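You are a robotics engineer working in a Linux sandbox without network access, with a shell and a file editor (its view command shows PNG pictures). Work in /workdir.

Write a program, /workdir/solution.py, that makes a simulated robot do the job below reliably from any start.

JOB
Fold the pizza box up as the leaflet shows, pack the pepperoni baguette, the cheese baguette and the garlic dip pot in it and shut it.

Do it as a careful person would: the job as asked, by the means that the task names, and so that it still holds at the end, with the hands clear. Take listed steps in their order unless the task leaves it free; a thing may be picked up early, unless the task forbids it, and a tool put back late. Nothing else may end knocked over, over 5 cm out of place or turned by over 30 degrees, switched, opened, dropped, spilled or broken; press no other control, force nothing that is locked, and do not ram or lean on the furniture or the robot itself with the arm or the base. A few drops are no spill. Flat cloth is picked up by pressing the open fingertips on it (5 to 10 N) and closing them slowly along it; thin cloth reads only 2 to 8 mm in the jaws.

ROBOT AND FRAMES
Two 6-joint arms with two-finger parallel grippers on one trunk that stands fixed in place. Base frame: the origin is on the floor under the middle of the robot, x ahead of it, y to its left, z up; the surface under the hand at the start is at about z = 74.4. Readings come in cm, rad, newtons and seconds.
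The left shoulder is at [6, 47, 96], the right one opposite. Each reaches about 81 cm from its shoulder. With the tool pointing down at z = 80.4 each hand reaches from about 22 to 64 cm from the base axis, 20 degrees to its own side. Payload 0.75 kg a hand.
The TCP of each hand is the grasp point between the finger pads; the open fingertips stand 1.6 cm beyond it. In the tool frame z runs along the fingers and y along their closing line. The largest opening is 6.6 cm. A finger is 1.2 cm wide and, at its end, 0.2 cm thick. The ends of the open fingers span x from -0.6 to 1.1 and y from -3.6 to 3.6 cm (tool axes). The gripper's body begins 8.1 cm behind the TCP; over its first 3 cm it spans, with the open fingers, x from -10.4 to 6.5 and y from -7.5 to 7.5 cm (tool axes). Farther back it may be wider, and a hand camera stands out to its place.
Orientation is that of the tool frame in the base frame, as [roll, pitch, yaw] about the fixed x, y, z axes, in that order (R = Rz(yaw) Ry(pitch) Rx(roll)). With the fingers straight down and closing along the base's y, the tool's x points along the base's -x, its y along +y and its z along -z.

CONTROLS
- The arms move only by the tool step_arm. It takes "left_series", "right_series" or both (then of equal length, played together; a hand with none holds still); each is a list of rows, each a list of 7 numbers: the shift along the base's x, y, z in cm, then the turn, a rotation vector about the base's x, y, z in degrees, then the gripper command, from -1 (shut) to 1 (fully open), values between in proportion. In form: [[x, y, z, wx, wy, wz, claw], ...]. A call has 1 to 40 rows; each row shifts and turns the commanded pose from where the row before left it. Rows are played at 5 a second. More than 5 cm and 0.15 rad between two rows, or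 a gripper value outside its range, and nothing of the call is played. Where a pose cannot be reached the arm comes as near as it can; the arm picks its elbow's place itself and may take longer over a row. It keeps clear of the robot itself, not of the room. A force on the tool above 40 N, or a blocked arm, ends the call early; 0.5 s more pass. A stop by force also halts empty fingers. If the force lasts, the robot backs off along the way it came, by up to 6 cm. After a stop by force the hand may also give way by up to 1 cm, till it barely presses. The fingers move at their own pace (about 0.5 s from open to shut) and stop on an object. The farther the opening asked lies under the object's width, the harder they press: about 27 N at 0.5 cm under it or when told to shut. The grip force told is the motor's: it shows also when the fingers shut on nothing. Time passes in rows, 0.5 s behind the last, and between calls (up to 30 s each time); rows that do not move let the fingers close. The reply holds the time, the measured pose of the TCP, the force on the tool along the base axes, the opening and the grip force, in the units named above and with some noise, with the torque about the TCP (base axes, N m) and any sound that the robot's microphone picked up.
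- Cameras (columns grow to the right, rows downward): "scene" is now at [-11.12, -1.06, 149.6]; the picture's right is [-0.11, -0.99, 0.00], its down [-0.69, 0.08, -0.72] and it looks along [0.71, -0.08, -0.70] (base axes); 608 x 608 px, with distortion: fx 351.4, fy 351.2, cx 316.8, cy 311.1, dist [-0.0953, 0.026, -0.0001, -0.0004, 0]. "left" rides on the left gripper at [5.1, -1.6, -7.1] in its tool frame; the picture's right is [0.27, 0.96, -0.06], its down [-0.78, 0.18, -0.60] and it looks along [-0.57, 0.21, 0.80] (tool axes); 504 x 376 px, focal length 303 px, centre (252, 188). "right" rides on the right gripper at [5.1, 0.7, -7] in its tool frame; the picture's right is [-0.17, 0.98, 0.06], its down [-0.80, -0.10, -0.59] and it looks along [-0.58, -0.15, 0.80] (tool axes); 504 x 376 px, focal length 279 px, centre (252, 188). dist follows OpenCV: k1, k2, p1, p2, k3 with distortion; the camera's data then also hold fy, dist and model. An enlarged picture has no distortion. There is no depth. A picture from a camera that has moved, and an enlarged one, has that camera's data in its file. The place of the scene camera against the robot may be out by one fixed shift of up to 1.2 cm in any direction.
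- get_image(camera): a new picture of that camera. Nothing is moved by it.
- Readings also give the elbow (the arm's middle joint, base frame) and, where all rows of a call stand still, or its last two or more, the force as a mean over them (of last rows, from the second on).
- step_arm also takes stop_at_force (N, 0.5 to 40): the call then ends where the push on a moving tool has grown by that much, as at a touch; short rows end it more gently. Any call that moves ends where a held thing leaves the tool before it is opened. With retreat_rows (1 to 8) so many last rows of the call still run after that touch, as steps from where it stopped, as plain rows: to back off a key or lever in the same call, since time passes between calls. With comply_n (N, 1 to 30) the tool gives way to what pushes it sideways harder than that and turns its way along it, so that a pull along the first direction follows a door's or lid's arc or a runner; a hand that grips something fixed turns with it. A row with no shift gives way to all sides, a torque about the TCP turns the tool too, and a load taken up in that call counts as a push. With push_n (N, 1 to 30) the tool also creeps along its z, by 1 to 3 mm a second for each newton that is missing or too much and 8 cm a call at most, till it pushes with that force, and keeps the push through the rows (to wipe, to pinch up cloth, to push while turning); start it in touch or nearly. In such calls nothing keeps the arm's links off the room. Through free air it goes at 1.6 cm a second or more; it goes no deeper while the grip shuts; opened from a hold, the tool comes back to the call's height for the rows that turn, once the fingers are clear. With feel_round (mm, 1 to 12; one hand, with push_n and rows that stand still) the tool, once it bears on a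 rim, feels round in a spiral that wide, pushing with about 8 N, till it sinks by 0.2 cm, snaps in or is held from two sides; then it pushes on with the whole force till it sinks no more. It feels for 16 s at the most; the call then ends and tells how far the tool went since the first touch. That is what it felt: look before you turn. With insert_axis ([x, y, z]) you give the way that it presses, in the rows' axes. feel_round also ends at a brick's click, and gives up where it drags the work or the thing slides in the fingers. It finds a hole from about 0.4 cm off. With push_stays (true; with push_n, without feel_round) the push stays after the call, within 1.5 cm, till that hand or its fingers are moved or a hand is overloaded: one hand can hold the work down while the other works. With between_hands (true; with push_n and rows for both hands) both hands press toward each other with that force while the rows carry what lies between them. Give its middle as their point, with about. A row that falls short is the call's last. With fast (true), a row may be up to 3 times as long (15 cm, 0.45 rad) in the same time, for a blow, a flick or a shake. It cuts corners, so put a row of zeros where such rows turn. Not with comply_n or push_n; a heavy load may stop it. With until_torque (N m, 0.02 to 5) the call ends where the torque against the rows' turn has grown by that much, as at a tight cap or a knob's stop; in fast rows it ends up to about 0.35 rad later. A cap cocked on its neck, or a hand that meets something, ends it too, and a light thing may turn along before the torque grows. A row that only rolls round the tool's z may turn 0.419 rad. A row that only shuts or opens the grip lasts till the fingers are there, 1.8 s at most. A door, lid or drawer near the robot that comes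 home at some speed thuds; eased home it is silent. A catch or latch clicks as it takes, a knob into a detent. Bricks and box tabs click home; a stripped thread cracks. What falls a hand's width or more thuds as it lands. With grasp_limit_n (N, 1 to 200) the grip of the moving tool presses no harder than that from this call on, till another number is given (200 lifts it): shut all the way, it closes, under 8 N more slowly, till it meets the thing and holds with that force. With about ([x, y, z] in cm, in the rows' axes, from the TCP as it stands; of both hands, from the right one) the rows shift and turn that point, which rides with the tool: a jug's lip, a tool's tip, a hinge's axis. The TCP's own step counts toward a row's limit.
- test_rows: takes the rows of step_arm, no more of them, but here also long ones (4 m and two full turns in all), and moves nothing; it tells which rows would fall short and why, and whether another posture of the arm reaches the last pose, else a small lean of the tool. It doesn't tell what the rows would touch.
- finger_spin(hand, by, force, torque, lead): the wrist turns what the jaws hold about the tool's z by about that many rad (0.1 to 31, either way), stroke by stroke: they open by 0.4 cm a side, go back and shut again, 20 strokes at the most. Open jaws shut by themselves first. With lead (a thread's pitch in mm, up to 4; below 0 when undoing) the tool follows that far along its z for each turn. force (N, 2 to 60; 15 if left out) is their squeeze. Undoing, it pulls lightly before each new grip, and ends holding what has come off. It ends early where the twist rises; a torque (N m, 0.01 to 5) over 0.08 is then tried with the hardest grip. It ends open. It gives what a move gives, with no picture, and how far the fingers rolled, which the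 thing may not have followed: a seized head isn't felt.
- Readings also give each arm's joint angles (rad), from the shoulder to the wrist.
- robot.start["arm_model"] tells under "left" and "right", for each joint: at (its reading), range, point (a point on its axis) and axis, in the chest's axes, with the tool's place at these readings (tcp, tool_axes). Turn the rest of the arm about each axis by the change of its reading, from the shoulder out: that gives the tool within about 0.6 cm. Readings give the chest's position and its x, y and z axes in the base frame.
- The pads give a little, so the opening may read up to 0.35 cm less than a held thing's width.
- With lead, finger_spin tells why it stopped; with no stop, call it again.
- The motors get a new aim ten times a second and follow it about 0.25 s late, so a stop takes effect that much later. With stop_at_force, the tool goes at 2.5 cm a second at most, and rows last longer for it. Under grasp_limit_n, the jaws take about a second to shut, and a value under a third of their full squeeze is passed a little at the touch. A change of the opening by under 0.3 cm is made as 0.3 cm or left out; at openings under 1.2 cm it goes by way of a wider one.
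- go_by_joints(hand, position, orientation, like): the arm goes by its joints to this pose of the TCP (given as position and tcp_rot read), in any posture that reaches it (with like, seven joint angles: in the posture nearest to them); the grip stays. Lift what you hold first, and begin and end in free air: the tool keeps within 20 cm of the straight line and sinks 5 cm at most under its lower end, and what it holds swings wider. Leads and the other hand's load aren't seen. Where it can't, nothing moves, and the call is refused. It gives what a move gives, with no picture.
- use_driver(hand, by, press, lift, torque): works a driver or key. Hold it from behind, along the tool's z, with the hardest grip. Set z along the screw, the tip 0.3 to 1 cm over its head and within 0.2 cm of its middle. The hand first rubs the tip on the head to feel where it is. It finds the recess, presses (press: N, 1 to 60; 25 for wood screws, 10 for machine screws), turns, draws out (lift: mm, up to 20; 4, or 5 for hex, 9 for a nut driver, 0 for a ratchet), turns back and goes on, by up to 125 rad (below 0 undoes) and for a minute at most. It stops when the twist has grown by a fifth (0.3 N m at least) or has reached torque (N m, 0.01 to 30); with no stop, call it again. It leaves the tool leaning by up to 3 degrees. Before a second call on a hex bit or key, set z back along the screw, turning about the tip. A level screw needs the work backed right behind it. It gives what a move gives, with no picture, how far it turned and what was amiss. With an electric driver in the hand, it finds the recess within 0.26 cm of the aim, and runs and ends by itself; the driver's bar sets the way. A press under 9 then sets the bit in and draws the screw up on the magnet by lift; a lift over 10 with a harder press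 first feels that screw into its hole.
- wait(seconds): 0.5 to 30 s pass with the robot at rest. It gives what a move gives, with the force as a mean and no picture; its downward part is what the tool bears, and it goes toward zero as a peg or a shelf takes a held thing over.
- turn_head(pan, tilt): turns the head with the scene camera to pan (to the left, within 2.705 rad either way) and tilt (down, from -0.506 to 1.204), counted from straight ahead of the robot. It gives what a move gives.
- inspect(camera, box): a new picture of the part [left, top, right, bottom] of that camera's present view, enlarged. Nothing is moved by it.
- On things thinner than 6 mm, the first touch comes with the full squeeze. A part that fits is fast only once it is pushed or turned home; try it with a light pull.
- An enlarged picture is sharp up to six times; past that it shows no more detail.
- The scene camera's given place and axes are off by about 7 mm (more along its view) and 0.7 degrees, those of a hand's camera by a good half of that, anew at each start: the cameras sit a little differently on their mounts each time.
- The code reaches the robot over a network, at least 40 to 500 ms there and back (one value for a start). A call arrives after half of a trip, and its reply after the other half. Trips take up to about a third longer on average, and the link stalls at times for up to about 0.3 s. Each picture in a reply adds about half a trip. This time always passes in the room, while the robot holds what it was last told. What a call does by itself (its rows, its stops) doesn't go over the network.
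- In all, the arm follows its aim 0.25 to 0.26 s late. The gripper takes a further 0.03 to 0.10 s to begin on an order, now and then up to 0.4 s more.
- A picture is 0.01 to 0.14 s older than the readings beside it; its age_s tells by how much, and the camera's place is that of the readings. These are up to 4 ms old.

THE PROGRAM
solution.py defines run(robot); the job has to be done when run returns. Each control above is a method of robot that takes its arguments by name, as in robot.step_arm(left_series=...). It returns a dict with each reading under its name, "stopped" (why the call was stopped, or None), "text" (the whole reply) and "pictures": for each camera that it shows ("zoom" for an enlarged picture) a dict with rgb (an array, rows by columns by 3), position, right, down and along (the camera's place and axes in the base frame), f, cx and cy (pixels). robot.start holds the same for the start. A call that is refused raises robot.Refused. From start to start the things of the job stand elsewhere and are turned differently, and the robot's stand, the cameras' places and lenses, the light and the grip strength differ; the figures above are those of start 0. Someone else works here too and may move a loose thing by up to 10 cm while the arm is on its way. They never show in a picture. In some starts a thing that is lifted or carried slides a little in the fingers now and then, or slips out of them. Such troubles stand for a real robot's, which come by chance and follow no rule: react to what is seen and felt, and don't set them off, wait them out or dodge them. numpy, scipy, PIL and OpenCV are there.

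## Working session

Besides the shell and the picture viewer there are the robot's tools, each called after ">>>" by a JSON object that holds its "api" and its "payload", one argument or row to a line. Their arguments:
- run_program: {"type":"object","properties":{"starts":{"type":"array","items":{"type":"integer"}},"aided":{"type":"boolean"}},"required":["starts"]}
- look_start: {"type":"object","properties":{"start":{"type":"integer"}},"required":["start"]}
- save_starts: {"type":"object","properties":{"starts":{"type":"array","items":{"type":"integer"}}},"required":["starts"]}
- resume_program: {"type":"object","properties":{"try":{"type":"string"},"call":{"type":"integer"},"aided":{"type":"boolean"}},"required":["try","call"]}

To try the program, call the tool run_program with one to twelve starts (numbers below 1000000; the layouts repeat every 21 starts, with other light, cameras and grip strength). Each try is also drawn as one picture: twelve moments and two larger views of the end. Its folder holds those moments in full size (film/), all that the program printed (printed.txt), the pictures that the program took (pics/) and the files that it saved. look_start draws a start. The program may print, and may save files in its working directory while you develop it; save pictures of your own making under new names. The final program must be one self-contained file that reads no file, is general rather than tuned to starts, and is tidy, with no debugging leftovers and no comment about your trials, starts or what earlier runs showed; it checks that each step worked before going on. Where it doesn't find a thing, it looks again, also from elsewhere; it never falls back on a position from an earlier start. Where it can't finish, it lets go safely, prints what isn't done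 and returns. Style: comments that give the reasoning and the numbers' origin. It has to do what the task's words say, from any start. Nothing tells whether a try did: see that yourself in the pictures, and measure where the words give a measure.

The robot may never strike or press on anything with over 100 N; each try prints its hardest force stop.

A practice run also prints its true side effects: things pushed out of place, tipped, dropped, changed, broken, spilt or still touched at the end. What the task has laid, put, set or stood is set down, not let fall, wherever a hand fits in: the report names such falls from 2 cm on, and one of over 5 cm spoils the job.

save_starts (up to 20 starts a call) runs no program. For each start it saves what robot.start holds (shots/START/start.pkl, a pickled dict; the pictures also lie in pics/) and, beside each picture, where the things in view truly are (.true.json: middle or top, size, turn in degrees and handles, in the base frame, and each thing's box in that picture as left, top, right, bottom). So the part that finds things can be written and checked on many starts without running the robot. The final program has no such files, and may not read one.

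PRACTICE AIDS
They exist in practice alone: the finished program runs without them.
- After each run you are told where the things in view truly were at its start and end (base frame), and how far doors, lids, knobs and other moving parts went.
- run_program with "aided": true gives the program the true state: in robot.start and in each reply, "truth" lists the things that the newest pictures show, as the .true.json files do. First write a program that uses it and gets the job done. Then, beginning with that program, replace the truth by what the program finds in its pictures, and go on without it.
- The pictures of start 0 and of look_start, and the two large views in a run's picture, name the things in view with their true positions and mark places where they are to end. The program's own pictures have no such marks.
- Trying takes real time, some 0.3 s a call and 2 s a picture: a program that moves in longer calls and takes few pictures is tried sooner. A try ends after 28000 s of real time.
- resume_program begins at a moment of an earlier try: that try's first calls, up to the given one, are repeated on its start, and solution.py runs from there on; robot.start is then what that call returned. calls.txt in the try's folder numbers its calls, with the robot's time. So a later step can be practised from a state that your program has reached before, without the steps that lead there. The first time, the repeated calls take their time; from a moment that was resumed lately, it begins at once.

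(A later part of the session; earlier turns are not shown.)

```bash
cd /workdir && cat src/e_fold.py
```

```text
# ------------------------------------------------------------------- folding
#
# A crease springs back to half the angle that it was bent to, or to 0.6 of it
# when it is held for some seconds. So every panel is bent well past upright.
# No fingertip gets under card that lies flat. So each crease is broken first:
# one hand presses the panel on the table while the other tips the rest of the
# box up. The panel then hovers, and a finger can push it on from below.

HANDLE = "far front ear"


def raise_ear(rig):
    """Bend the first edge up: an ear, whose short crease is the weakest."""
    arm = rig.front

    def way():
        return [Spot((12.1, -16.6, z), jaws_y(lean), OPEN, -1) for z, lean in ((2, 6), (0.1, 6), (3, -33))]

    # The outer finger stands on the table, 0.35 cm off the ear's end.
    above, on, _ = way(*rig.choose(arm, way))
    rig.approach(arm, above)
    rig.go(arm, on, on._replace(push=-4 * Z), step=0.5, rows=2)
    rig.bear_down(arm, -14 * Z)
    # Level the hand till the inner finger takes the load: 14 N moved by 6.6 cm make 0.9 N m.
    outer, moments = rig.spot(arm, -1), []
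    for lean in np.arange(5.3, -3, -0.7):
        rig.go(arm, outer._replace(attitude=jaws_y(lean)), fresh=False)
        moments.append(arm.moment @ rig.box.basis[:, 0])
        if abs(moments[-1] - moments[0]) > 0.6:
            break
    # 8 N against the ear's end carry it along by friction, and are too few to buckle it.
    rig.play(Path(arm).to(width=0).to(rows=3), grasp_limit_n=8)
    inner = rig.spot(arm, 1)
    rig.go(arm, *(inner._replace(attitude=jaws_y(lean - angle)) for angle in range(3, 37, 3)), fresh=False)
    carried = arm.opening > 4.5
    rig.go(arm, *(inner._replace(attitude=jaws_y(lean - angle)) for angle in (31, 26, 21)), fresh=False)
    rig.play(Path(arm).to(width=OPEN), grasp_limit_n=200)
    rig.withdraw(arm, back=3, up=2)
    if not carried:
        raise Retry("the ear slid off the finger")


def tip_up(rig, lifter, presser, crease, outward, degrees, follow):
    """Tip the pinched box up about the crease of the pressed panel; the hand turns by a share of that."""
    held, pivot, axis = rig.spot(lifter), on_card(crease, outward), np.cross(Z, outward)

    def arc(first, last, count):
        return [held._replace(point=pivot + turn(axis, angle) @ (held.point - pivot),
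                              attitude=turn(axis, follow * angle) @ held.attitude)
                for angle in np.linspace(first, last, count + 1)[1:]]

    if rig.go(lifter, *arc(0, degrees, 13)):
        rig.wait(4)
    reached = min(range(degrees + 1), key=lambda angle: rig.miss(lifter, *arc(0, angle, 1)))
    # The presser leaves half way down, or it would flatten the new crease again.
    rig.go(lifter, *arc(reached, reached / 2, 5))
    rig.withdraw(presser, up=9)
    rig.go(lifter, *arc(reached / 2, 0.5, 6))
    rig.withdraw(lifter, width=4, back=6, up=2)


def pinch_side(rig, arm, s, y, leans, z=2.0, flips=(1, -1)):
    """Take a standing side wall between the fingers."""
    own, fold = 1 if arm is rig.front else -1, rig.fold(f"{WHICH[s]} side")

    def way(lean):
        return [Spot(on_card((s * SIDE_X, y), s * X, (fold, r)), jaws_x(own * lean), 3.5) for r in (WALL + 1, z)]

    above, on = way(*rig.choose(arm, way, leans, flips=flips))
    rig.approach(arm, above)
    rig.pinch(arm, on)


def crease_near_side(rig):
    """Break the near side's crease, lifting the blank by the ear that has been bent up."""
    if rig.fold(HANDLE) < 15:
        raise_ear(rig)
        rig.step_back({HANDLE: range(0, 30, 2)})
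    arm = rig.front
    rig.hold(rig.rear, -11.7, 3, (25, 32, 40), width=0)

    def way():
        under = [Spot((12.2, y, z), jaws_y(45), 5, -1) for y, z in ((-17.3, 1.2), (-16.8, 0.55), (-15.4, 0.55), (-14.3, 1.2))]
        return under + [Spot(on_card((12.2, -EAR_Y), -Y, (fold, r)), jaws_y(90 - fold), 1.5) for fold, r in ((48, 3), (50, 1.5))]

    first, *under, astride, root = way(*rig.choose(arm, way))
    rig.approach(arm, first)
    for spot in under:
        rig.settle(arm, spot)
    rig.go(arm, astride, rows=5)
    rig.pinch(arm, root)
    tip_up(rig, arm, rig.rear, (-SIDE_X, 0), -X, 50, follow=0.8)


def flatten_ear(rig):
    """A bent ear would prop its side on the front wall."""
    rig.hold(rig.front, 12.2, -14.5, (25, 32, 40), width=0, push=-6 * Z)
    rig.wait(15)


def crease_far_side(rig):
    """Break the far side's crease, lifting the box by the near side."""
    rig.hold(rig.front, 11.7, -6, (20, 28, 36, 44), width=0)
    pinch_side(rig, rig.rear, NEAR, 7, (40, 34, 46))
    tip_up(rig, rig.rear, rig.front, (SIDE_X, 0), X, 50, follow=0.6)


def fold_side(rig, s):
    """Push a hovering side up and on to 140 degrees, where its ears meet the end walls."""
    arm, outward, r = rig.front, s * X, WALL - 0.9
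    rig.hold(rig.rear, 0, 4, (40, 45), width=5)

    def at(angle, radius, width, push=0.0, drop=0.0, lean=None):
        point = on_card((s * SIDE_X, -5.5), outward, (angle, radius)) - drop * Z
        return Spot(point, jaws_x(lean or chosen), width, s, -push * outward)

    chosen, = rig.choose(arm, lambda lean: [at(12, WALL + 1, OPEN, lean=lean), at(140, r, 3, lean=lean)], (20, 28, 36, 44))
    rig.approach(arm, at(13, WALL + 1, OPEN))
    rig.settle(arm, at(8, WALL - 0.15, OPEN))
    # The side's edge rides up the pad, 1 cm above the fingertip, till the fingertip meets the face.
    rig.go(arm, *(at(angle, WALL, OPEN, push=5, drop=1.05) for angle in range(27, 57, 7)), at(90, r - 0.3, 4, push=6), step=0.5)
    for _ in range(6):
        arm.carry_on()
        x, _, z = rig.spot(arm, s).point - (s * SIDE_X, 0, CARD / 2)
        angle = np.degrees(np.arctan2(z, s * x))
        aim = min(angle + 20, 138)
        if angle > 132 or not rig.go(arm, at(aim, r, 3, push=7 * np.sin(np.radians(aim))), rows=3):
            break
    rig.wait(30)
    arm.relax()
    rig.go(arm, *(at(angle, r, 4) for angle in (115, 90, 70)), step=1, fresh=False)


def fold_sides(rig):
    rig.until("near side", 12, crease_near_side, {"near side": range(0, 40, 2)}, {HANDLE: range(0, 40, 2)}, tries=6)
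    rig.until("near side", 74, partial(fold_side, s=NEAR), {"near side": range(12, 100, 2)})
    if rig.fold(HANDLE) > 10:
        rig.attempt(flatten_ear, {HANDLE: range(0, 30, 2)})
    # From the camera the far side has much the same outline at 20 degrees as at 60; the move tells which it is.
    rig.until("far side", 12, crease_far_side, {"far side": range(0, 40, 2)}, {"near side": range(50, 100, 2)})
    rig.until("far side", 74, partial(fold_side, s=FAR), {"far side": range(44, 100, 2)})
    rig.until("near side", 70, partial(fold_side, s=NEAR), {"near side": range(44, 100, 2)})


def fold_ear(rig, s, end, name):
    """Sweep an ear round into the box, and squeeze it flat against its side; it springs back to square."""
    arm, holder = (rig.front, rig.rear)[::-end]
    rig.hold(holder, 0, -3.5 * end, (35, 40, 45))

    def spots(places, finger, lean, yaw, tilt):
        """Places are counted from the ear's crease: inward, along the side, up; then comes the opening."""
        attitude = jaws_x(-end * lean, s * end * yaw, -s * tilt)
        return [Spot((s * (SIDE_X - u), end * (EAR_Y - v), z), attitude, width, s * finger) for u, v, z, width in places]

    if rig.fold(name) < 45:
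        # The outer finger breaks the crease low down, where its push does not tip the side over.
        way = partial(spots, [(u, v, z, 5) for u, v, z in (
            (-2.6, -4.6, 6), (-2.2, -4.6, 1.1), (0.5, -4.6, 1.1), (2.6, -3.6, 1.1), (3.9, -1.8, 1.1),
            (4.2, 0.3, 1.1), (3.8, 1.5, 1.1), (3.6, -3, 1.5), (3.6, -3, 7))], 1)
        above, beside, *sweep, back, up = way(*rig.choose(arm, way, (20, 30, 40), (0, 10, 20, 30), (0,)))
        rig.approach(arm, above)
        rig.settle(arm, beside, 0.5)
        rig.go(arm, *sweep[:2], step=0.7)
        rig.go(arm, *sweep[2:], step=0.7)
        arm.relax()
        rig.go(arm, back, up, step=1.5, fresh=False)
    # The inner finger takes over. The squeeze comes 0.5 cm inward, so that the side is not pulled open.
    way = partial(spots, [(1.8, -4.6, 7, 6), (1.8, -4.6, 2.4, 6), (3.2, -2, 2.4, 6), (3.4, 0.5, 2.4, 6),
                          (2.8, 2.5, 2.4, 5.6), (1.7, 3.6, 2.4, 3), (0.5, 3.8, 2.4, 0)], -1)
    above, beside, *sweep = way(*rig.choose(arm, way, (20, 30, 40, 45), (0, 10, 20), (0, 5, 10)))
    rig.approach(arm, above, height=7)
    rig.settle(arm, beside, 0.5)
    rig.go(arm, *sweep[:2])
    rig.go(arm, *sweep[2:], rows=3)
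    rig.withdraw(arm, width=2.5, up=6)


def stand_side_up(rig, s):
    """Bring a side that has sagged back to upright."""
    rig.hold(rig.rear, 0, 4, (40, 45))
    pinch_side(rig, rig.front, s, -4, (25, 33, 41), z=3)
    rig.go(rig.front, rig.spot(rig.front)._replace(point=on_card((s * SIDE_X, -4), s * X, (102, 3))), rows=4)


def fold_ears(rig):
    for (end, which), s in product(((-1, "front"), (1, "back")), (NEAR, FAR)):
        ear, side = f"{WHICH[s]} {which} ear", f"{WHICH[s]} side"
        rig.until(ear, 76, partial(fold_ear, s=s, end=end, name=ear), {ear: range(0, 116, 4), side: range(66, 98, 4)})
    for s, which in WHICH.items():
        if rig.fold(f"{which} side") < 80:
            rig.attempt(partial(stand_side_up, s=s), {f"{which} side": range(66, 98, 2)})


def on_front(wall, strip, inner, r, off=0.0):
    """The point r along the inner wall, at these folds of the front wall, its top strip and the inner wall."""
    return on_card((0, -WALL_Y), -Y, (wall, WALL), (strip, STRIP), (inner, r), off=off)


def crease_front_wall(rig):
    rig.hold(rig.front, 0, -12.4, (30, 38), width=0)
    pinch_side(rig, rig.rear, NEAR, 5, (40, 34, 46))
    tip_up(rig, rig.rear, rig.front, (0, -WALL_Y), -Y, 35, follow=0.5)


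def crease_top_strip(rig):
    """Pinch the hovering front across its two upper creases and twist, which breaks the lower of them.

    Pushing alone would only bend the front wall over the ears.
    """
    arm = rig.front
    rig.hold(rig.rear, 0, 3, (45,), push=(0, -3, -16))

    def astride(wall, strip, r=-STRIP - 0.45, width=1.3):
        return Spot(on_front(wall, strip, 0, r), jaws_y(90 - wall - strip), width)

    first, under = (Spot((0, y, z), jaws_y(35), 6, -1) for y, z in ((-22.3, 1.5), (-20, 0.8)))
    twist = [astride(*folds)._replace(push=-2 * Z, shut=True) for folds in ((42, 30), (38, 60), (25, 100))]
    rig.choose(arm, lambda: [first, astride(42, 0), twist[-1]])
    rig.approach(arm, first)
    rig.settle(arm, under, 0.4)
    rig.go(arm, *(Spot(on_front(wall, 0, 0, r), jaws_y(40), 4, -1) for wall, r in ((15, 3.7), (30, 3.3), (40, 3))),
           astride(42, 0, 2), step=0.6)
    rig.pinch(arm, astride(42, 0))
    for spot in twist:
        rig.go(arm, spot, step=0.4)
    rig.wait(30)
    rig.go(arm, astride(22, 58)._replace(shut=True), step=0.7)
    rig.withdraw(arm, width=3, back=7, up=0)


def roll_front_over(rig):
    """One finger stands the front wall up; the other rolls the inner wall over the ears, till its tabs click."""
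    arm, clicks = rig.front, rig.clicks
    rig.hold(rig.rear, 0, 3, (45,), push=(0, -3, -16))

    def backing(wall, push=0.0):
        return Spot(on_front(wall, 0, 0, -1.5, off=0.2), jaws_y(50), OPEN, -1, push * rising(-Y, wall + 90))

    def spanning(strip, inner):
        point, (_, y, z) = on_front(89, strip, inner, 3.7, off=0.2), backing(89).point
        return between((0, y - 0.05, min(z, point[2])), point, push=(0, 2.5 * (5 < inner < 40), -2))

    first, wall = Spot((0, -22, 6), jaws_y(50), OPEN, -1), rig.fold("front wall")
    rig.choose(arm, lambda: [first, backing(15), spanning(90, 72)])
    rig.approach(arm, first)
    rig.go(arm, first._replace(point=(0, -16, 1.3)))
    rig.settle(arm, backing(wall - 5), 0.4)
    rig.go(arm, *(backing(angle, push=5) for angle in np.linspace(wall, 80, 8)), step=0.6)
    rig.settle(arm, backing(89)._replace(width=4.9), 0.2)
    for folds in ((68, 0), (85, 3), (92, 15), (92, 30), (92, 45), (92, 60), (90, 72)):
        # When the crease gives, the robot may take that for a lost grip and stop.
        if not rig.go(arm, spanning(*folds), step=0.5, rows=3):
            rig.go(arm, spanning(*folds), step=0.5, rows=3)
    # The tabs scrape on the base. Rocking the shut hand lifts them on to their slots, and presses them in.
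    for z, lean, push in 4 * ((1.3, 5, 0), (1.2, 10, 0), (1.05, 0, 6), (0.9, -6, 12)):
        rig.go(arm, Spot((0, -10.35, z), jaws_y(lean), 0, push=-push * Z), rows=3)
        if rig.clicks >= clicks + 2:
            break
    rig.withdraw(arm, width=3, up=8)


def fold_front(rig):
    rig.until("front wall", 7, crease_front_wall, {"front wall": range(0, 30)})
    rig.until("top strip", 40, crease_top_strip, {"front wall": range(0, 48, 4), "top strip": range(0, 88, 8)})
    # Unless the tabs hold it, the front wall springs back to about 50 degrees.
    rig.until("front wall", 82, roll_front_over,
              {"front wall": range(18, 91, 9), "top strip": (60, 81), "inner wall": (0, 20, 40, 60, 98)})
    rig.expect({"top strip": 82, "inner wall": 97, "near side": 89, "far side": 89})


def on_lid(wall, lid, r, off=0.0):
    """The point r along the lid, at these folds of the back wall and the lid."""
    return on_card((0, WALL_Y), Y, (wall, WALL), (lid, r), off=off)


def pinch_front_wall(rig):
    def way(tilt):
        return [Spot((0, -10.3, z), turn(Y, -tilt) @ jaws_y(), 3.5) for z in (6.5, 2.5)]

    above, on = way(*rig.choose(rig.front, way, (0, 10, 20)))
    rig.approach(rig.front, above)
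    rig.pinch(rig.front, on, thickness=3 * CARD)


def crease_lid(rig):
    rig.hold(rig.rear, 0, 17.5, (40,))
    pinch_front_wall(rig)
    tip_up(rig, rig.front, rig.rear, (0, LID_Y), Y, 40, follow=0.9)


def hover_lid(rig):
    """At 3 degrees the lid's end is 1 cm off the table, which lets a fingertip in."""
    rig.until("lid", 3, crease_lid, {"lid": np.arange(0, 20, 0.5)})


def fold_wing(rig, s):
    """Slip a finger under the wing's corner, press the lid down beside it, and push the wing over."""
    arm, outward = rig.rear, s * X

    def at(x, y, z, lean=None):
        return Spot((s * (WING_X + x), y, z), jaws_y(-(lean or chosen)), 5, 1)

    def pushing(angle, push=6.0):
        # Up to 90 degrees the finger's flank bears on the wing's edge, from 125 on its tip on the face.
        r, wider, lower = (np.interp(angle, (90, 125, 165), values) for values in ((3.4, 3.1, 3.1), (0.95, 0.5, 0.2), (0.9, -0.3, -0.3)))
        x, _, z = r * rising(X, angle)
        return at(x + wider, np.interp(angle, (35, 110), (32.2, 31.2)), z - lower)._replace(push=push * rising(outward, angle + 90))

    chosen, = rig.choose(arm, lambda lean: [at(3.4, 36.5, 1.5, lean), at(-3, 32.5, 1, lean)], (50, 45, 40))
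    rig.approach(arm, at(3.4, 36.5, 1.5))
    rig.settle(arm, at(3.4, 32.3, 0.65))
    rig.go(arm, at(3.4, 32.3, 1.2), rows=2)
    rig.hold(rig.front, 2 * s, 26.5, (45,), width=3, push=3 * outward - 16 * Z)
    # 162 degrees leave the wing leaning in by a few, so that it finds its way inside the side wall.
    for angle in (35, 50, 65, 80, 95):
        rig.go(arm, pushing(angle), rows=3)
    # Past upright the wing gives way, and the force that has built up would fling the hand on.
    arm.relax()
    rig.go(arm, pushing(112), rows=3, fresh=False)
    for angle in (130, 150, 162):
        rig.go(arm, pushing(angle), rows=3)
    rig.wait(5)
    arm.relax()
    rig.go(arm, *(pushing(angle, 0) for angle in (150, 125)), at(0, 31.5, 3.4), at(1.5, 32, 3.5), fresh=False)
    rig.withdraw(arm, up=5)


def fold_flap(rig):
    """Fold the flap so that it rests at about 70 degrees: its spring against the front wall keeps the box shut."""
    arm = rig.rear

    def pushing(angle, lean, push=6.5):
        return Spot(on_card((0, FLAP_Y), Y, (angle, 3.1)), jaws_y(-lean), 3, 1, push * rising(Y, angle + 90))

    first, under = (Spot((0, FLAP_Y + y, z), jaws_y(-50), 6, 1) for y, z in ((6, 1.5), (2.8, 0.65)))
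    rig.choose(arm, lambda: [first, pushing(120, 25)])
    rig.approach(arm, first)
    rig.settle(arm, under)
    rig.hold(rig.front, 0, 25, (45,), width=3, push=(0, 3, -16))
    rig.go(arm, pushing(22, 45), pushing(43, 35), pushing(65, 25), pushing(90, 35), step=0.4)
    for angle in (105, 120):
        rig.go(arm, pushing(angle, 25), rows=3)
    rig.wait(5)
    arm.relax()
    rig.go(arm, *(pushing(angle, 25, 0) for angle in (100, 80, 50)), fresh=False)
    rig.withdraw(arm, back=3, up=4)


def fold_lid_edges(rig):
    # The front hand has to reach the lid, 26 cm behind the box's middle.
    slide_box(rig, -17, lane=5)
    lid = {"lid": np.arange(0, 15, 0.5)}
    for s in (FAR, NEAR):
        wing = f"{WHICH[s]} wing"
        rig.until(wing, 88, partial(fold_wing, s=s), {wing: [0, 15, *range(50, 112, 3)], **lid}, before=hover_lid)
    rig.until("flap", 58, fold_flap, {"flap": range(0, 100, 4), **lid}, before=hover_lid)
    hover_lid(rig)
```

```bash
cd /workdir && cat src/f_pack.py; cat dev/wrap.py; cat build.sh lg.py v.sh
```

```text
# ------------------------------------------------------------------- packing

def look_for_food(rig, name):
    """Find a thing with the scene camera. Of the two baguettes, the redder has the pepperoni."""
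    for reach in (None, 45, 24):
        if reach:
            # A parked hand may be hiding it.
            for arm, s in zip(rig.arms, (1, -1)):
                rig.travel(arm, np.array([reach, s * 68, 108]), DOWN, None, 0)
        thirds = [rig.enlarged(np.array(list(product((18, 72), (y, y + 50), rig.box.origin[2:])))) for y in (-75, -30, 15)]
        found = sorted(find_food(thirds, rig.box, name), key=lambda food: food.centre[0])
        if name == POT and found:
            return max(found, key=lambda food: food.colour)
        if len(found) >= 2:
            return (max if name == PEPPERONI else min)(found[:2], key=lambda food: food.colour)
    raise Failed(f"the {name} is not to be seen")


def put_in(rig, name, food, place, turned):
    """Pick a thing up with 4 N, well under the 7 that dent bread, and set it down at its place in the box."""
    arm = rig.front if food.centre[1] < place[1] else rig.rear
    own, walls = 1 if arm is rig.front else -1, rig.box.rim()[0]
    # The fingertips go to 0.45 cm over the thing's foot; the tray's floor is 0.4 cm high.
    height = 0.75 if name == POT else 0.85

    def way(lean, put_yaw, grip_yaw):
        return [Spot((*food.centre, height), jaws_x(own * lean, food.yaw * (name != POT) + grip_yaw), OPEN),
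                Spot((*place, 1.1 if name == POT else 0.8), jaws_x(own * lean, turned - own * put_yaw), food.width, shut=True)]

    yaws = ((0, 15, 30), (0, -30 * own, -60 * own, -90 * own)) if name == POT else ((0,), (0, 180))
    chosen = rig.choose(arm, way, (0, 10, 20, 30, 40), *yaws, walls=walls)
    # The hand's camera, from 26 cm, places the thing better, and tells if it has been moved meanwhile.
    tip, axes, *_ = rig.pose(way(*chosen)[0], arm.flip)
    offsets = [axes @ (CAMERA + 26 * GAZE) * share - 12 * Z * (1 - share) for share in (1, 0.75, 0.5)]
    rig.travel(arm, tip - min(offsets, key=lambda offset: rig.strain(arm, tip - offset, axes)), axes, OPEN, 10)
    picture = hand_view(rig.picture(arm.name), arm.name, arm.q, arm.errors)
    seen = [other for other in find_food([picture], rig.box, name) if np.linalg.norm(other.centre - food.centre) < 2.5]
    if not seen:
        raise Retry(f"the {name} is no longer where it was seen")
    food = seen[0]._replace(yaw=food.yaw + (seen[0].yaw - food.yaw + 90) % 180 - 90)
    grip, put = way(*chosen)
    rig.approach(arm, grip._replace(point=grip.point + 3 * Z), height=8)
    rig.settle(arm, grip._replace(point=grip.point + 2.2 * Z), 0.15)
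    rig.settle(arm, grip, 0.15)
    rig.play(Path(arm).to(width=0).to(rows=5), grasp_limit_n=4)
    # So gentle a grip may take seconds to get going, and shuts slowly.
    for _ in range(10):
        opening = arm.opening
        rig.wait(1)
        if opening < OPEN - 0.5 and abs(arm.opening - opening) < 0.05:
            break

    def still_held():
        if arm.opening < 2.5:
            raise Retry(f"the {name} is not in the fingers")

    still_held()
    # 6.8 cm take the thing's foot 1 cm over the walls.
    rig.go(arm, grip._replace(point=(*food.centre, 6.8), shut=True), step=1)
    still_held()
    rig.approach(arm, put._replace(point=(*place, 6.8)), height=6.8)
    still_held()
    rig.settle(arm, put, 0.15)
    rig.withdraw(arm, width=min(arm.opening + 1.2, OPEN), up=8)


def pack(rig):
    """The baguettes lie lengthwise, spread at one end to make room for the pot on the side that it comes from."""
    end = np.sign(look_for_food(rig, POT).centre[1])
    slide_box(rig, -4)
    for name, place, turned in ((PEPPERONI, (4.3, -1.6 * end), -8 * end), (CHEESE, (-4.3, -1.6 * end), 8 * end),
                                (POT, (0, 5.9 * end), 0)):
        for tries in range(7):
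            food = look_for_food(rig, name)
            if np.linalg.norm(food.centre - place) < 1.8 and (name == POT or abs(food.yaw - turned) < 20):
                break
            if tries == 6:
                raise Failed(f"the {name} is not in its place")
            rig.attempt(partial(put_in, name=name, food=food, place=place, turned=turned))


# ------------------------------------------------------------------ shutting

def raise_lid(rig):
    """While the front hand holds the box by its near side, the rear one swings the lid up and over."""
    arm, wall, lid = rig.rear, rig.fold("back wall"), rig.fold("lid")
    # With its camera uppermost the holding hand stays clear of the near wing.
    pinch_side(rig, rig.front, NEAR, -3, (45,), z=2.9, flips=(1,))
    rig.bear_down(rig.front, -8 * Z)

    def behind(wall, lid, r, lean, width):
        return Spot(on_lid(wall, lid, r, off=0.3), jaws_y(-lean), width, 1)

    swing = [behind(*row) for row in (
        (13, 10, 18.8, 55, OPEN), (25, 20, 18.3, 55, OPEN), (45, 30, 18.3, 65, OPEN), (65, 40, 18.3, 85, OPEN),
        (75, 32, 14, 85, 0), (90, 30, 13, 75, 0), (90, 40, 13, 65, 0)) if row[0] + row[1] > wall + lid]
    last = behind(90, 65, 12, 50, 0)
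    if wall + lid < 20:
        first, under = (Spot((0, y, z), jaws_y(-50), OPEN, 1) for y, z in ((40, 1.5), (34.5, 0.65)))
    else:
        under = behind(wall, lid, 16, np.interp(wall + lid, (45, 105, 155), (55, 85, 50)), OPEN * (wall + lid < 80))
        first = under._replace(point=on_lid(wall, lid, LID + 3, off=3))
    rig.choose(arm, lambda: [first, under, *swing, last])
    rig.approach(arm, first, height=max(first.point[2] + 3, 11))
    rig.settle(arm, under)
    rig.expect({"back wall": 60, "lid": 35})
    for spot in swing:
        rig.go(arm, spot, step=1.5)
    # Once the creases have eased, the packed box is heavy enough to stay without the holding hand.
    rig.wait(10)
    rig.withdraw(rig.front, width=2.5, back=12, up=0)
    rig.go(arm, last, step=0.5)


def tuck_lid_in(rig):
    """The front hand straddles the lid's ridge, bends the flap in behind the front wall and presses the lid home."""
    arm, backer, rest = rig.front, rig.rear, rig.fold("flap")

    def astride(lid, flap):
        lower = on_card((0, WALL_Y), Y, (90, WALL), (lid, LID), (flap, 2.6), off=0.2)
        # The flap's crease pushes back with 1 N for 8 degrees.
        return between(lower, on_lid(90, lid, 17.8, off=0.25), push=max(flap - rest, 0) / 8 * Y)

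    def backing(lean, yaw):
        return [Spot((0, y, 3.8), jaws_x(-lean, yaw), 5) for y in (14, 11.3)]

    first = astride(65, rest - 15)
    home = [between((0, y, 5.8), on_lid(90, lid, 17.5, off=0.25), push=-2 * Z)
            for lid, y in ((82, -9.7), (85, -10), (88, -10.3), (91, -10.4))]
    rig.choose(arm, lambda: [first, astride(74, 106), home[-1]])
    rig.approach(arm, first._replace(point=first.point + 3 * Z), height=16)
    rig.settle(arm, astride(67, rest - 15), 0.4)
    # The rear hand moves down to keep the back wall upright.
    rig.withdraw(backer, back=5, up=1)
    beside, against = backing(*rig.choose(backer, backing, (45, 50), (0,)))
    rig.approach(backer, beside, height=12)
    rig.settle(backer, against, 0.15)
    for folds in ((72, rest), (73, 90), (74, 106), (77, 106), (79.5, 104)):
        rig.go(arm, astride(*folds), step=0.5, rows=3)
    for spot in home:
        if not rig.go(arm, spot, step=0.5, rows=3):
            raise Retry("something keeps the lid from going down")
    rig.wait(30)
    rig.expect({"back wall": 88, "lid": 91, "flap": 89})
    rig.withdraw(arm, up=9)
    rig.withdraw(backer, back=5, up=3)


def shut(rig):
    def close(rig):
        raise_lid(rig)
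        tuck_lid_in(rig)

    # A lid whose flap has not gone in springs back to 65 degrees or less.
    rig.until("lid", 84, close, {"back wall": range(0, 91, 8), "lid": range(3, 92, 8)})


def run(robot):
    steps = [("setting up", set_up), ("folding the sides up", fold_sides), ("turning the ears in", fold_ears),
             ("rolling the front wall over", fold_front), ("folding the lid's wings and flap", fold_lid_edges),
             ("packing", pack), ("shutting the box", shut)]
    rig = Rig(robot)
    for number, (_, step) in enumerate(steps):
        try:
            step(rig)
        except (Failed, robot.Refused) as trouble:
            rig.park()
            print(f"Stopped: {trouble}. Not done: {', '.join(name for name, _ in steps[number:])}.")
            return
    print("The box is folded, packed and shut.")

# ======== development wrapper
import pickle,sys,os,time as _t,traceback
np.set_printoptions(precision=2,suppress=True,linewidth=250)
_SH={'left side':'sL','right side':'sR','left front ear':'feL','right front ear':'feR','left back ear':'beL','right back ear':'beR','front wall':'fw','wall top':'top','inner wall':'in','back wall':'bw','lid':'lid','left lid wing':'wL','right lid wing':'wR','lid flap':'flap'}
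_MINE={'sL':'near side','sR':'far side','feL':'near front ear','feR':'far front ear','beL':'near back ear','beR':'far back ear','fw':'front wall','top':'top strip','in':'inner wall','bw':'back wall','lid':'lid','wL':'near wing','wR':'far wing','flap':'flap'}
def _log(*a,f='log.txt'):
    for g in {f,'v.txt'}: print(*a,file=open(g,'a'))
def _where():
    f=sys._getframe(); 
    while f and (f.f_code.co_name.startswith(('_','<')) or hasattr(Rig,f.f_code.co_name)): f=f.f_back
    return f.f_code.co_name
class _Proxy:
    def __init__(s,r): s.r=r; s.start=r.start; s.Refused=r.Refused; s.n=0; s.T={}; s.shown={}; s.note(r.start); s.rig=None
    def note(s,r):
        s.time=r.get('time',s.__dict__.get('time',0))
        for t in r.get('truth') or []:
            n='cuplid' if t['name']=='lid' else t['name'].replace('pizza box ',''); s.T[_SH.get(n,n)]=t
    def angles(s):
        sw=(lambda n:n.translate(str.maketrans('LR','RL'))) if s.rig.box.lid_side<0 else (lambda n:n)
        return {n:s.T[sw(n)]['now'] for n in _MINE if sw(n) in s.T}
    def __getattr__(s,name):
        def _call(**k):
            r=getattr(s.r,name)(**k); s.n+=1; s.note(r)
            for key in r:
                if 'reach' in key or key=='heard' or (key=='stopped' and r[key]): _log('   !',s.n,_where(),key[:10],str(r[key])[:85])
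            return r
        return _call
def _wrap(name,before=None,after=None):
    f=getattr(Rig,name)
    def _g(self,*a,**k):
        _P.rig=self
        if before: before(self,*a,**k)
        r=f(self,*a,**k)
        if after: after(self,r,*a,**k)
        return r
    setattr(Rig,name,_g)
def _save(rig): pickle.dump((([a.__dict__ for a in rig.arms],rig.box and (rig.box.origin,rig.box.yaw,rig.box.lid_side,rig.box.angles),rig.camera_tilt),_P.step),open(f'st{_P.n}.pkl','wb'))
def _attempt(rig,move,*g,**k):
    _save(rig); _log(f'@{_P.n} t={_P.time:.0f}',getattr(move,'func',move).__name__,*[(v.origin,v.yaw) if isinstance(v,Box) else (v.centre.round(1),round(v.yaw),round(v.width,1).item()) if isinstance(v,Food) else '' if isinstance(v,tuple) else v for v in getattr(move,'keywords',{}).values()])
def _off(b,t):
    if not t: return []
    d=b.origin[:2]-t['centre'][:2]; d0=_P.shown.setdefault('d0',d)
    return ['POSERR',d-d0] if np.linalg.norm(d-d0)>.3 else []
def _surveyed(rig,r,*groups,**k):
    b=rig.box; t=_P.T.get('pizza box'); A=_P.angles(); names=[n for g in groups for n in g]
    _log('   =',b.origin[:2].round(1),'%.0f'%b.yaw,*_off(b,t),*[f"{n}={b.angles[m]:.0f}"+(f"({A[n]:.0f})" if n in A else '') for n,m in _MINE.items() if m in names or abs(b.angles[m]-A.get(n,b.angles[m]))>8],'p%d'%max(int(f.split('_')[0]) for f in os.listdir('pics')))
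def _went(rig,r,arm,*spots,**k):
    A=_P.angles(); t=_P.T.get('pizza box'); b=rig.box
    if t: A.update(x=t['centre'][0]*10,y=t['centre'][1]*10,yaw=t['yaw'],tilt=t['tilt'])
    ch={n:v for n,v in A.items() if abs(v-_P.shown.get(n,0))>1.4}; _P.shown.update(ch)
    _log('     ',_P.n,_where()[:12],arm.name[0],np.round(spots[-1].point,1),'e',((arm.pose()[0]-rig.pose(spots[-1],arm.flip)[0])@b.basis).round(1),'F',(arm.force@b.basis).astype(int),'w%.1f'%arm.opening,*[f'{n}={v:.0f}' for n,v in ch.items()],f='v.txt')
def _chose(rig,r,arm,way,*c,**k):
    st=max(rig.strain(arm,*rig.pose(s,arm.flip)[:2],walls=k.get('walls')) for s in way(*r))
    _log('     chose',_where(),arm.name[0],r,arm.flip,'strain %.1f'%st,f='log.txt' if st>.5 else 'v.txt')
_wrap('attempt',_attempt); _wrap('survey',None,_surveyed); _wrap('go',None,_went); _wrap('choose',None,_chose)
_wrap('bear_down',None,lambda rig,r,arm,push:_log('      press',arm.name[0],rig.box.local(arm.pose()[0]),f='v.txt'))
_cal=calibrate
def calibrate(hand,shots):
    e,fit=_cal(hand,shots); _log('cal',hand,len(shots),'%.2f'%fit,np.degrees(e[:6]).round(1),e[6:12].round(1)); return e,fit
_lfb=look_for_blank
def look_for_blank(rig):
    _lfb(rig); _save(rig)
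    thirds=[rig.enlarged(np.array(list(product((18,72),(y,y+50),rig.box.origin[2:])))) for y in (-75,15)]
    _log('food',[(rig.box.place([*f.centre,0])[:2].round(),'%.1f %.2f'%(f.width,f.colour)) for w in (POT,CHEESE) for f in find_food(thirds,rig.box,w)])
_print=print
def print(*a,**k):
    if 'file' in k: _print(*a,**k)
    else: _log('   #',*a)
_run=run; _STEPS=['set_up','fold_sides','fold_ears','fold_front','fold_lid_edges','pack','shut']
def run(robot):
    global _P
    _P=_Proxy(robot); first=0; state=None
    if RESUME:
        state,first=pickle.load(open(f'/workdir/runs/{RESUME[0]}/st{RESUME[1]}.pkl','rb')); _P.n=RESUME[1]; _P.start=_P.wait(seconds=.5)
    def _mk(i,f):
        def _step(rig):
            _P.rig=rig; _P.step=i
            if i==0 and state: [a.__dict__.update(d) for a,d in zip(rig.arms,state[0])]; rig.box=Box(*state[1]); rig.camera_tilt=state[2]; rig.overview=rig.picture('scene')
            if i>=first and i<=LAST: _save(rig); _log(f'@{_P.n} STEP',f.__name__); f(rig)
        return _step
    for i,n in enumerate(_STEPS): globals()[n]=_mk(i,globals()[n])
    try: _run(_P)
    except Exception: _log(traceback.format_exc()[-900:])
    _log('END',_P.n,'t=%.0f'%_P.time,*([f'{n}={v:.0f}' for n,v in _P.angles().items()] if _P.rig.box else []))
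# sh build.sh            final
# sh build.sh dev [LAST [RUN CALL]]
cat src/*.py > solution.py
if [ "$1" = dev ]; then cat dev/wrap.py >> solution.py; echo "LAST=${2:-9}" >> solution.py
if [ -n "$3" ]; then echo "RESUME=('$3',$4)"; else echo "RESUME=None"; fi >> solution.py; fi
python3 -m py_compile solution.py
import sys,re,glob
# compact one-paragraph log per run
for pat in sys.argv[1:]:
  for d in sorted(glob.glob(f'runs/{pat}*')):
    o=[]
    for l in open(d+'/log.txt'):
        l=re.sub(r'\s+',' ',l).strip().replace('array','').replace('[ ','[').replace(' ]',']').replace('. ',' ').replace('.]',']').replace('.,',',')
        if 'STEP' in l: o.append('\n '); continue
        l=re.sub(r' t=\d+ (?=[a-z_]+( |$))',' ',l); l=l.replace('Letting go and looking again: the ','RETRY ').replace('crease_','c_').replace('fold_','f_')
        l=re.sub(r'(cal \w)\w+ (\d+ [\d.]+).*',r'\1 \2',l); l=re.sub(r' (near|far) (front|back) ear','',l) if l[:1]=='@' else l
        l=re.sub(r'stopped stopped in row \d+ \((\w)\w+ hand\): the (\w+).*',r'STOP-\1-\2',l); l=re.sub(r'(\w)\w+ hand row.*?\(row \d+: (.{12}).*',r'REACH-\1 \2',l)
        l=re.sub(r'^! (\d+) \w+',r'!\1',l); l=l.replace(' baguette','').replace('heard ','')
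        if l[:1]=='=':
            m=re.match(r'= \[(\S+) (\S+)\] (\S+)(.*)',l); p=[float(m[i]) for i in (1,2,3)]
            same='last' in dir() and max(abs(p[0]-last[0]),abs(p[1]-last[1]),abs(p[2]-last[2])/2.5)<1
            l='='+m[4] if same else '=(%.0f,%.0f,%.0f)'%tuple(p)+m[4]
            if not same: last=p
            l=re.sub(r' p\d+$','',l)
        o.append(l)
    print('##',d[5:],' '.join(o))
# sh v.sh RUN FROM TO : verbose log between two @marks
sed -n "/^@$2 /,/^@$3 /p" runs/$1/v.txt | sed 's/  */ /g; s/\[ /[/g; s/ \]/]/g; s/\. / /g; s/\.\]/]/g; s/\b0\././g' | cut -c1-140
```

```bash
cd /workdir && python3 lg.py 054 055
```

```text
Traceback (most recent call last):
  File "/workdir/lg.py", line 14, in <module>
    m=re.match(r'= \[(\S+) (\S+)\] (\S+)(.*)',l); p=[float(m[i]) for i in (1,2,3)]
                                                           ~^^^
TypeError: 'NoneType' object is not subscriptable
```

```bash
cd /workdir && sh v.sh 055_start1 56 72; cat dev/fake.py dev/load.py; nproc; free -g
```

```text
@56 t=127 drag_blank (array([41 , -9 , 72.86]), 0)
 chose drag_blank r [20, 0] 1 strain .0
 59 drag_blank r [0 -9 2] e [-.1 -.1 .1] F [2 0 3] w3.0 x=383 y=-141 yaw=24
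 60 drag_blank r [0 -9 .6] e [.2 -0 -.3] F [-1 0 10] w3.0
 press r [.2 -9.08 .29]
 chose drag_blank l [20, 30] 1 strain 1.8
 63 drag_blank l [0 24 2] e [0 .1 -.1] F [0 4 4] w3.0
 64 drag_blank l [0 24 .6] e [0 0 -.1] F [0 3 13] w3.0
 press l [0 24.02 .45]
 ! 66 drag_blank stopped stopped in row 9 (left hand): the force on the tool passed its limit at 43 N (the rea
 = [38.4 -11.3] 19 p91
@72 t=160 drag_blank (array([41 , -9 , 72.86]), 0)
# kinematic dry run: python3 dev/fake.py x y yaw [side]
exec(open('/workdir/dev/load.py').read())
import inspect as I
STIFFNESS=STIFFNESS*1e6
class Fake:
    Refused=KeyError
    def __init__(s):
        s.p={'left':[np.array([28.7,1,94.8]),DOWN.copy(),6.6],'right':[np.array([32.4,-38.5,98.8]),DOWN.copy(),6.6]}; s.start=s.reply(); s.n=0; s.rows=0; s.worst={}
    def reply(s):
        r={'stopped':None}
        for h,(p,A,w) in s.p.items(): r.update({h+'_position':p.tolist(),h+'_tcp_rot':Rotation.from_matrix(A).as_euler('xyz'),h+'_grip_width':w,h+'_contact_force':[0,0,0],h+'_ft_torque':[0,0,0]})
        return r
    def wait(s,seconds): s.n+=1; return s.reply()
    def step_arm(s,**k):
        s.n+=1; f=sys._getframe(); names=[]
        while f: names.append((f.f_code.co_name,f.f_code.co_filename[-9:])); f=f.f_back
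        nm=[n for n,fn in names if fn in('e_fold.py','f_pack.py','_setup.py')]; kind='T' if any(n in('travel','park') for n,_ in names) else ''
        for a in s.rig.arms:
            h=a.name
            for row in k.get(h+'_series',[]):
                assert np.linalg.norm(row[:3])<=5 and np.linalg.norm(row[3:6])<=8.6
                P=s.p[h]; q0=inverse(h,P[0],P[1]); P[0]=P[0]+row[:3]; P[1]=rot(np.radians(row[3:6]))@P[1]; P[2]=max((row[6]+1)*3.3,5 if nm and nm[0] in('raise_ear','put_in') else .2); s.rows+=1
                st=s.rig.strain(a,P[0]+P[1]@TIP,P[1]); q=inverse(h,P[0],P[1]); key=('/'.join(nm[:2]),kind+h[0])
                if abs(q-q0).max()>1: st+=100
                if st>s.worst.get(key,(.3,))[0]: s.worst[key]=(st,q,np.linalg.norm(P[0]-P[1][:,2]*HAND-SHOULDER[h]))
        return s.reply()
def dry(x,y,yaw,side=1,verbose=True):
    f=Fake(); rig=f.rig=Rig(f); rig.box=Box((x,y*side,74.4),yaw,side); rig.survey=lambda *g:None; rig.park()
    def do(m,**a):
        m(rig); rig.expect({SH[k]:v for k,v in a.items()}); rig.park()
    do(crease_near_side,sL=20); do(partial(fold_side,s=-1),sL=84); do(flatten_ear); do(crease_far_side); do(partial(fold_side,s=1),sR=84)
    for e,s,n in ((-1,-1,'feL'),(-1,1,'feR'),(1,-1,'beL'),(1,1,'beR')): do(partial(fold_ear,s=s,end=e,name=SH[n]),**{n:92})
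    do(crease_front_wall,fw=14); do(crease_top_strip,top=60); do(roll_front_over,**{'fw':90,'top':81,'in':98})
    def slide(t): rig.box=rig.box.moved(rig.box.basis[:,1]*(t-rig.box.origin[1]*side))
    slide(-17); do(crease_lid); do(partial(fold_wing,s=1),wR=95); do(partial(fold_wing,s=-1),wL=95); do(fold_flap,flap=72); slide(-4); do(pinch_front_wall)
    raise_lid(rig); do(tuck_lid_in)
    print((x,y,yaw,side),f.n,'calls',f.rows,'rows')
    for k,v in f.worst.items(): print('   ',*k,'%.1f'%v[0],*([v[1].round(1),'%.0f'%v[2]] if verbose else []))
if __name__=='__main__':
    a=list(map(float,sys.argv[1:])); dry(*a[:3],int(a[3]) if len(a)>3 else 1)
import glob,pickle,json,sys,time
for f in sorted(glob.glob('/workdir/src/*.py')): exec(compile(open(f).read(),f,'exec'))
np.set_printoptions(precision=2,suppress=True,linewidth=200)
def draw(p,box,raw=None):
    im=np.ascontiguousarray(np.clip(p.rgb[...,::-1]*200,0,255).astype('u1'))
    n,f,u,a=p.outline(box); o,ok=p.card_edges(u,a,4)
    for q,k,d in zip(u,ok,o): cv2.circle(im,tuple(q.round().astype(int)),1,(0,255,0) if k and abs(d)<2 else (0,0,255),-1)
    return im
def tile(ims,cols,s=1,f='/tmp/m.png'):
    ims=[cv2.resize(i,None,fx=s,fy=s,interpolation=cv2.INTER_AREA) for i in ims]; h=max(i.shape[0] for i in ims); w=max(i.shape[1] for i in ims)
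    ims=[np.pad(i,((0,h-i.shape[0]),(0,w-i.shape[1]),(0,0))) for i in ims]; ims+=[ims[0]*0]*(-len(ims)%cols)
    cv2.imwrite(f,np.vstack([np.hstack(ims[i:i+cols]) for i in range(0,len(ims),cols)]))
def loadpic(f):
    c=json.load(open(f.replace('.png','.json'))); c['rgb']=cv2.imread(f)[...,::-1]; return c
SH={'sL':'near side','sR':'far side','feL':'near front ear','feR':'far front ear','beL':'near back ear','beR':'far back ear','fw':'front wall','top':'top strip','in':'inner wall','bw':'back wall','lid':'lid','wL':'near wing','wR':'far wing','flap':'flap'}
def state(run,n):
    (arms,b,tilt),step=pickle.load(open(f'/workdir/runs/{run}/st{n}.pkl','rb')); return arms,Box(*b),tilt
def spic(run,name,tilt):
    p=Picture(loadpic(f'/workdir/runs/{run}/pics/{name}.png')); return p.seen_from(p.position,tilt@p.axes)
2
               total        used        free      shared  buff/cache   available
Mem:               3           0           3           0           0           3
Swap:              0           0           0
```

```bash
cd /workdir && python3 lg.py 055; grep -n "^   =" runs/054_start0/log.txt | head -3
```

```text
## 055_start1 
  food [(([33, 43]), '4.7 0.43'), (([50, -50]), '5.5 0.03'), (([51, -42]), '5.3 0.11')] !24 REACH-l the arm woul =(38,-12,25) cal l 7 0.88 !48 REACH-r the arm woul = cal r 7 0.75 @56 drag_blank (([41 , -9 , 72.86]), 0) chose drag_blank l [20, 30] 1 strain 1.8 !66 STOP-l-force =(38,-11,19) @72 drag_blank (([41 , -9 , 72.86]), 0) !82 STOP-l-force = @88 drag_blank (([41 , -9 , 72.86]), 0) !98 STOP-l-force = !120 REACH-l the arm woul = cal l 14 0.88 !144 REACH-r the arm woul = cal r 14 0.82 
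  @151 c_near_side =(39,-11,16) feR=16(14) chose c_near_side l [25, 0] 1 strain 2.4 = sL=19(22) feR=22(27) @190 f_side -1 =(40,-11,15) sL=80(82) @208 flatten_ear = feR=8(8) @217 c_far_side chose pinch_side l [34] 1 strain 2.5 = sL=82(82) sR=17(21) @235 f_side 1 = sR=83(82) 
  @253 f_ear -1 -1 = sL=82(81) feL=92(91) @273 f_ear 1 -1 = sR=81(79) feR=92(92) @293 f_ear -1 1 =(39,-11,12) sL=82(82) beL=92(92) @313 f_ear 1 1 = sR=78(77) beR=92(91) @333 stand_side_up 1 = sR=83(82) 
  @347 c_front_wall chose pinch_side l [34] 1 strain 1.2 = fw=12(13) @365 c_top_strip = fw=16(18) top=63(58) @386 roll_front_over !406 STOP-r-held !412 STOP-r-force !418 click, click = fw=90(90) top=60(80) in=0(99) 
  @423 slide =(40,-17,13) @433 c_lid chose c_lid l [40, 0] 1 strain 0.7 = lid=6(10) @450 f_wing 1 !463 STOP-l-arm !467 STOP-l-arm !470 STOP-l-force = lid=1(5) wR=62(50) @477 c_lid chose c_lid l [40, 0] 1 strain 0.7 =(41,-18,13) lid=5(12) wR=62(50) @494 f_wing 1 =(40,-22,9) lid=2(7) wR=59(50) @519 c_lid = lid=5(12) wR=59(50) @537 f_wing 1 =(39,-25,6) lid=3(7) wR=62(50) @562 f_wing 1 = lid=2(5) wR=62(57) # Stopped: the far wing stays at 62 degrees Not done: folding the lid's wings and flap, packing, shutting the box. END 586 t=1419 sL=89 sR=89 feL=90 feR=90 beL=91 beR=90 fw=90 top=82 in=97 bw=-3 lid=5 wL=4 wR=57 flap=0
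## 055_start14 
  food [(([58, -74]), '3.2 0.04'), (([35, 35]), '4.6 0.43'), (([65, -47]), '5.6 0.24'), (([58, -44]), '6.0 0.02')] =(36,8,18) cal l 7 0.99 = cal r 7 0.98 @56 drag_blank (([41 , 9 , 75.1]), 3) !66 STOP-l-force = @71 drag_blank (([41 , 9 , 75.1]), 3) !81 STOP-l-force =(37,8,15) @86 drag_blank (([41 , 9 , 75.1]), 3) !96 STOP-l-force = 
  @100 c_near_side = feR=16(15) !132 REACH-l joint 4 at i = sL=22(21) feR=28(27) @138 f_side -1 chose f_side l [20] -1 strain 3.6 !145 REACH-l the arm woul # RETRY left hand does not get to its place. = sL=21(21) @149 f_side -1 chose f_side l [20] -1 strain 3.6 !156 REACH-l the arm woul # RETRY left hand does not get to its place. = sL=22(21) @160 f_side -1 chose f_side l [20] -1 strain 3.6 !167 REACH-l the arm woul # RETRY left hand does not get to its place. = sL=24(21) @171 f_side -1 chose f_side l [20] -1 strain 3.6 =(38,7,14) sL=82(81) @189 flatten_ear = feR=10(8) @198 c_far_side = sL=82(81) sR=19(22) @215 f_side 1 = sR=84(84) feR=10(-3) 
  @233 f_ear -1 -1 chose f_ear l [40, 30, 0] 1 strain 2.5 = sL=82(81) feL=96(94) feR=10(-3) @253 f_ear 1 -1 = sR=81(79) feR=88(90) @273 f_ear -1 1 = sL=82(80) beL=92(92) @293 f_ear 1 1 = sR=77(75) beR=108(94) @313 stand_side_up 1 = sR=85(84) beR=108(94) 
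  @327 c_front_wall = beL=92(47) beR=108(94) fw=9(10) @345 c_top_strip = beL=92(47) beR=108(94) fw=19(16) top=56(59) @366 roll_front_over !382 STOP-l-force !385 STOP-l-force !387 STOP-l-force !392 STOP-l-force !397 STOP-l-force !397 click, click = beL=92(47) beR=108(94) fw=89(90) top=81(81) in=20(98) 
  @403 c_lid !413 REACH-l joint 5 at i =(37,8,15) beL=92(47) beR=108(94) lid=3(9) @419 f_wing 1 chose f_wing r [40] 1 strain 1.2 chose f_wing l [45, 20] -1 strain 5.7 !428 REACH-l joint 2 at i # RETRY left hand does not get to its place. = beL=92(47) beR=108(94) lid=2(14) wR=0(1) @432 c_lid !442 STOP-l-force !442 REACH-l joint 5 at i = beL=92(47) beR=108(93) lid=5(11) @449 f_wing 1 chose f_wing r [40] 1 strain 0.9 chose f_wing l [45, 20] -1 strain 3.1 !457 REACH-l joint 2 at i !458 REACH-l joint 2 at i !459 REACH-l joint 2 at i !461 STOP-r-force =(30,9,19) beL=92(47) beR=108(93) lid=0(6) wR=82(1) @474 c_lid = beL=92(47) beR=108(93) bw=8(0) lid=3(12) wR=81(1) @491 c_lid =(30,10,17) beL=92(47) beR=108(93) bw=8(-0) lid=3(12) wR=80(1) @508 c_lid = beL=92(47) beR=108(93) lid=3(11) wR=80(1) @527 c_lid =(30,12,17) beL=92(47) beR=108(93) lid=3(11) wR=79(1) # Stopped: the lid stays at 3 degrees Not done: folding the lid's wings and flap, packing, shutting the box. END 544 t=1395 sL=89 sR=89 feL=90 feR=90 beL=47 beR=93 fw=89 top=86 in=94 bw=-0 lid=11 wL=1 wR=1 flap=0
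## 055_start2 
  food [(([49, 31]), '4.6 0.33'), (([33, -54]), '5.4 0.02'), (([29, -47]), '5.1 0.02')] =(42,-14,3) cal l 7 0.97 = cal r 7 1.00 @56 drag_blank (([43 , -13 , 75.62]), -6) !66 STOP-l-force =(43,-13,-4) @71 drag_blank (([42 , -15 , 75.62]), -9) =(42,-15,-8) @86 drag_blank (([42 , -15 , 75.62]), -9) = = cal l 14 0.98 = cal r 14 0.99 
  @148 c_near_side = feR=10(14) =(42,-14,-10) sL=25(25) feR=26(27) @188 f_side -1 chose f_side r [20] -1 strain 1.4 = sL=82(82) @206 flatten_ear = feR=8(8) @215 c_far_side = sL=82(82) sR=15(20) @233 f_side 1 = sR=87(85) feR=8(-3) 
  @251 f_ear -1 -1 = sL=82(83) feL=96(94) feR=8(-3) @271 f_ear 1 -1 = sR=81(76) feR=92(90) @291 f_ear -1 1 = sL=82(83) beL=92(90) @311 f_ear 1 1 chose f_ear l [45, 20, 10] -1 strain 5.3 !327 REACH-l joint 2 at i !328 STOP-r-force !330 STOP-l-held =(44,-17,4) POSERR [0.01 0.38] sR=85(90) beR=68(163) @332 f_ear 1 1 chose f_ear l [45, 20, 10] -1 strain 4.0 !342 REACH-l joint 2 at i = sR=85(82) beR=100(100) 
  @346 c_front_wall =(44,-18,3) beL=92(84) fw=5(9) @363 c_front_wall !373 REACH-l joint 2 at i !374 STOP-l-force = beL=92(83) fw=6(8) @380 c_front_wall !390 STOP-l-force !390 REACH-l joint 2 at i = beL=92(75) fw=3(5) @397 c_front_wall !409 REACH-l joint 2 at i !410 STOP-l-force = beL=92(75) fw=3(8) # Stopped: the front wall stays at 3 degrees Not done: rolling the front wall over, folding the lid's wings and flap, packing, shutting the box. END 416 t=1092 sL=83 sR=82 feL=93 feR=89 beL=75 beR=99 fw=8 top=1 in=0 bw=2 lid=-2 wL=1 wR=1 flap=0
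## 055_start9 
  food [(([60, 41]), '4.8 0.26'), (([58, -50]), '6.0 0.01'), (([56, -38]), '5.7 0.03')] =(44,-4,0) cal l 7 0.98 = cal r 7 1.00 @55 drag_blank (([46 , -7 , 73.71]), 6) =(46,-7,6) = cal l 14 0.98 = cal r 14 0.99 
  @119 c_near_side chose raise_ear r [] -1 strain 10.7 # RETRY ear slid off the finger. !136 REACH-r the arm is s =(44,-8,4) sL=2(0) feR=0(0) @137 c_near_side chose raise_ear r [] -1 strain 8.5 !149 REACH-r joint 2 at i !150 REACH-r joint 2 at i !153 REACH-r joint 2 at i = feR=4(3) # RETRY right hand does not get to its place. = sL=2(-0) feR=4(3) @169 c_near_side chose raise_ear r [] -1 strain 8.4 = feR=12(12) = sL=24(23) feR=26(27) @208 f_side -1 = sL=84(84) @226 flatten_ear = feR=6(8) @235 c_far_side =(44,-7,3) sL=84(84) sR=17(20) @253 f_side 1 !265 STOP-l-force =(43,-8,-0) sR=67(63) @272 f_side 1 = sR=85(84) feR=6(-3) 
  @290 f_ear -1 -1 = sL=82(84) feL=92(90) feR=6(-3) @310 f_ear 1 -1 = sR=81(78) feR=92(92) @330 f_ear -1 1 = sL=82(81) beL=92(90) @350 f_ear 1 1 = sR=77(76) beR=100(100) @370 stand_side_up 1 = sR=85(84) 
  @384 c_front_wall =(44,-9,-2) beL=92(83) fw=7(9) @402 c_front_wall !415 STOP-l-force = beL=92(73) fw=8(10) @421 c_top_strip = beL=92(73) fw=16(18) top=63(60) @442 roll_front_over !461 STOP-r-held !464 STOP-r-held !469 STOP-r-force !474 STOP-r-force !474 click, click = beL=92(73) fw=90(90) top=81(81) in=20(98) 
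  @480 c_lid =(42,-10,-4) beL=92(73) lid=4(8) @497 f_wing 1 chose f_wing r [45, 30] -1 strain 6.8 !505 REACH-r joint 2 at i # RETRY right hand does not get to its place. = beL=92(73) lid=3(6) wR=0(1) @509 f_wing 1 chose f_wing r [45, 30] -1 strain 5.9 !516 REACH-r joint 2 at i # RETRY right hand does not get to its place. = beL=92(73) lid=3(13) wR=-0(1) @520 f_wing 1 chose f_wing r [45, 30] -1 strain 5.7 !528 REACH-r joint 2 at i # RETRY right hand does not get to its place. = beL=92(73) lid=4(12) wR=0(1) @532 f_wing 1 chose f_wing r [45, 30] -1 strain 5.0 !540 REACH-r joint 2 at i # RETRY right hand does not get to its place. = beL=92(73) lid=4(12) wR=0(1) # Stopped: the far wing stays at 0 degrees Not done: folding the lid's wings and flap, packing, shutting the box. END 544 t=1394 sL=89 sR=89 feL=90 feR=90 beL=73 beR=99 fw=89 top=83 in=96 bw=5 lid=12 wL=1 wR=1 flap=0
2:   = [41.1 -9.9 75.4] -7.5 [-0.8  0.2] pic 26
4:   = [41.1 -9.9 75.4] -7.5 [-0.8  0.2] pic 42
7:   = [ 40.9 -12.5  75.4] -1.6 [-0.8  0.2] pic 48
```

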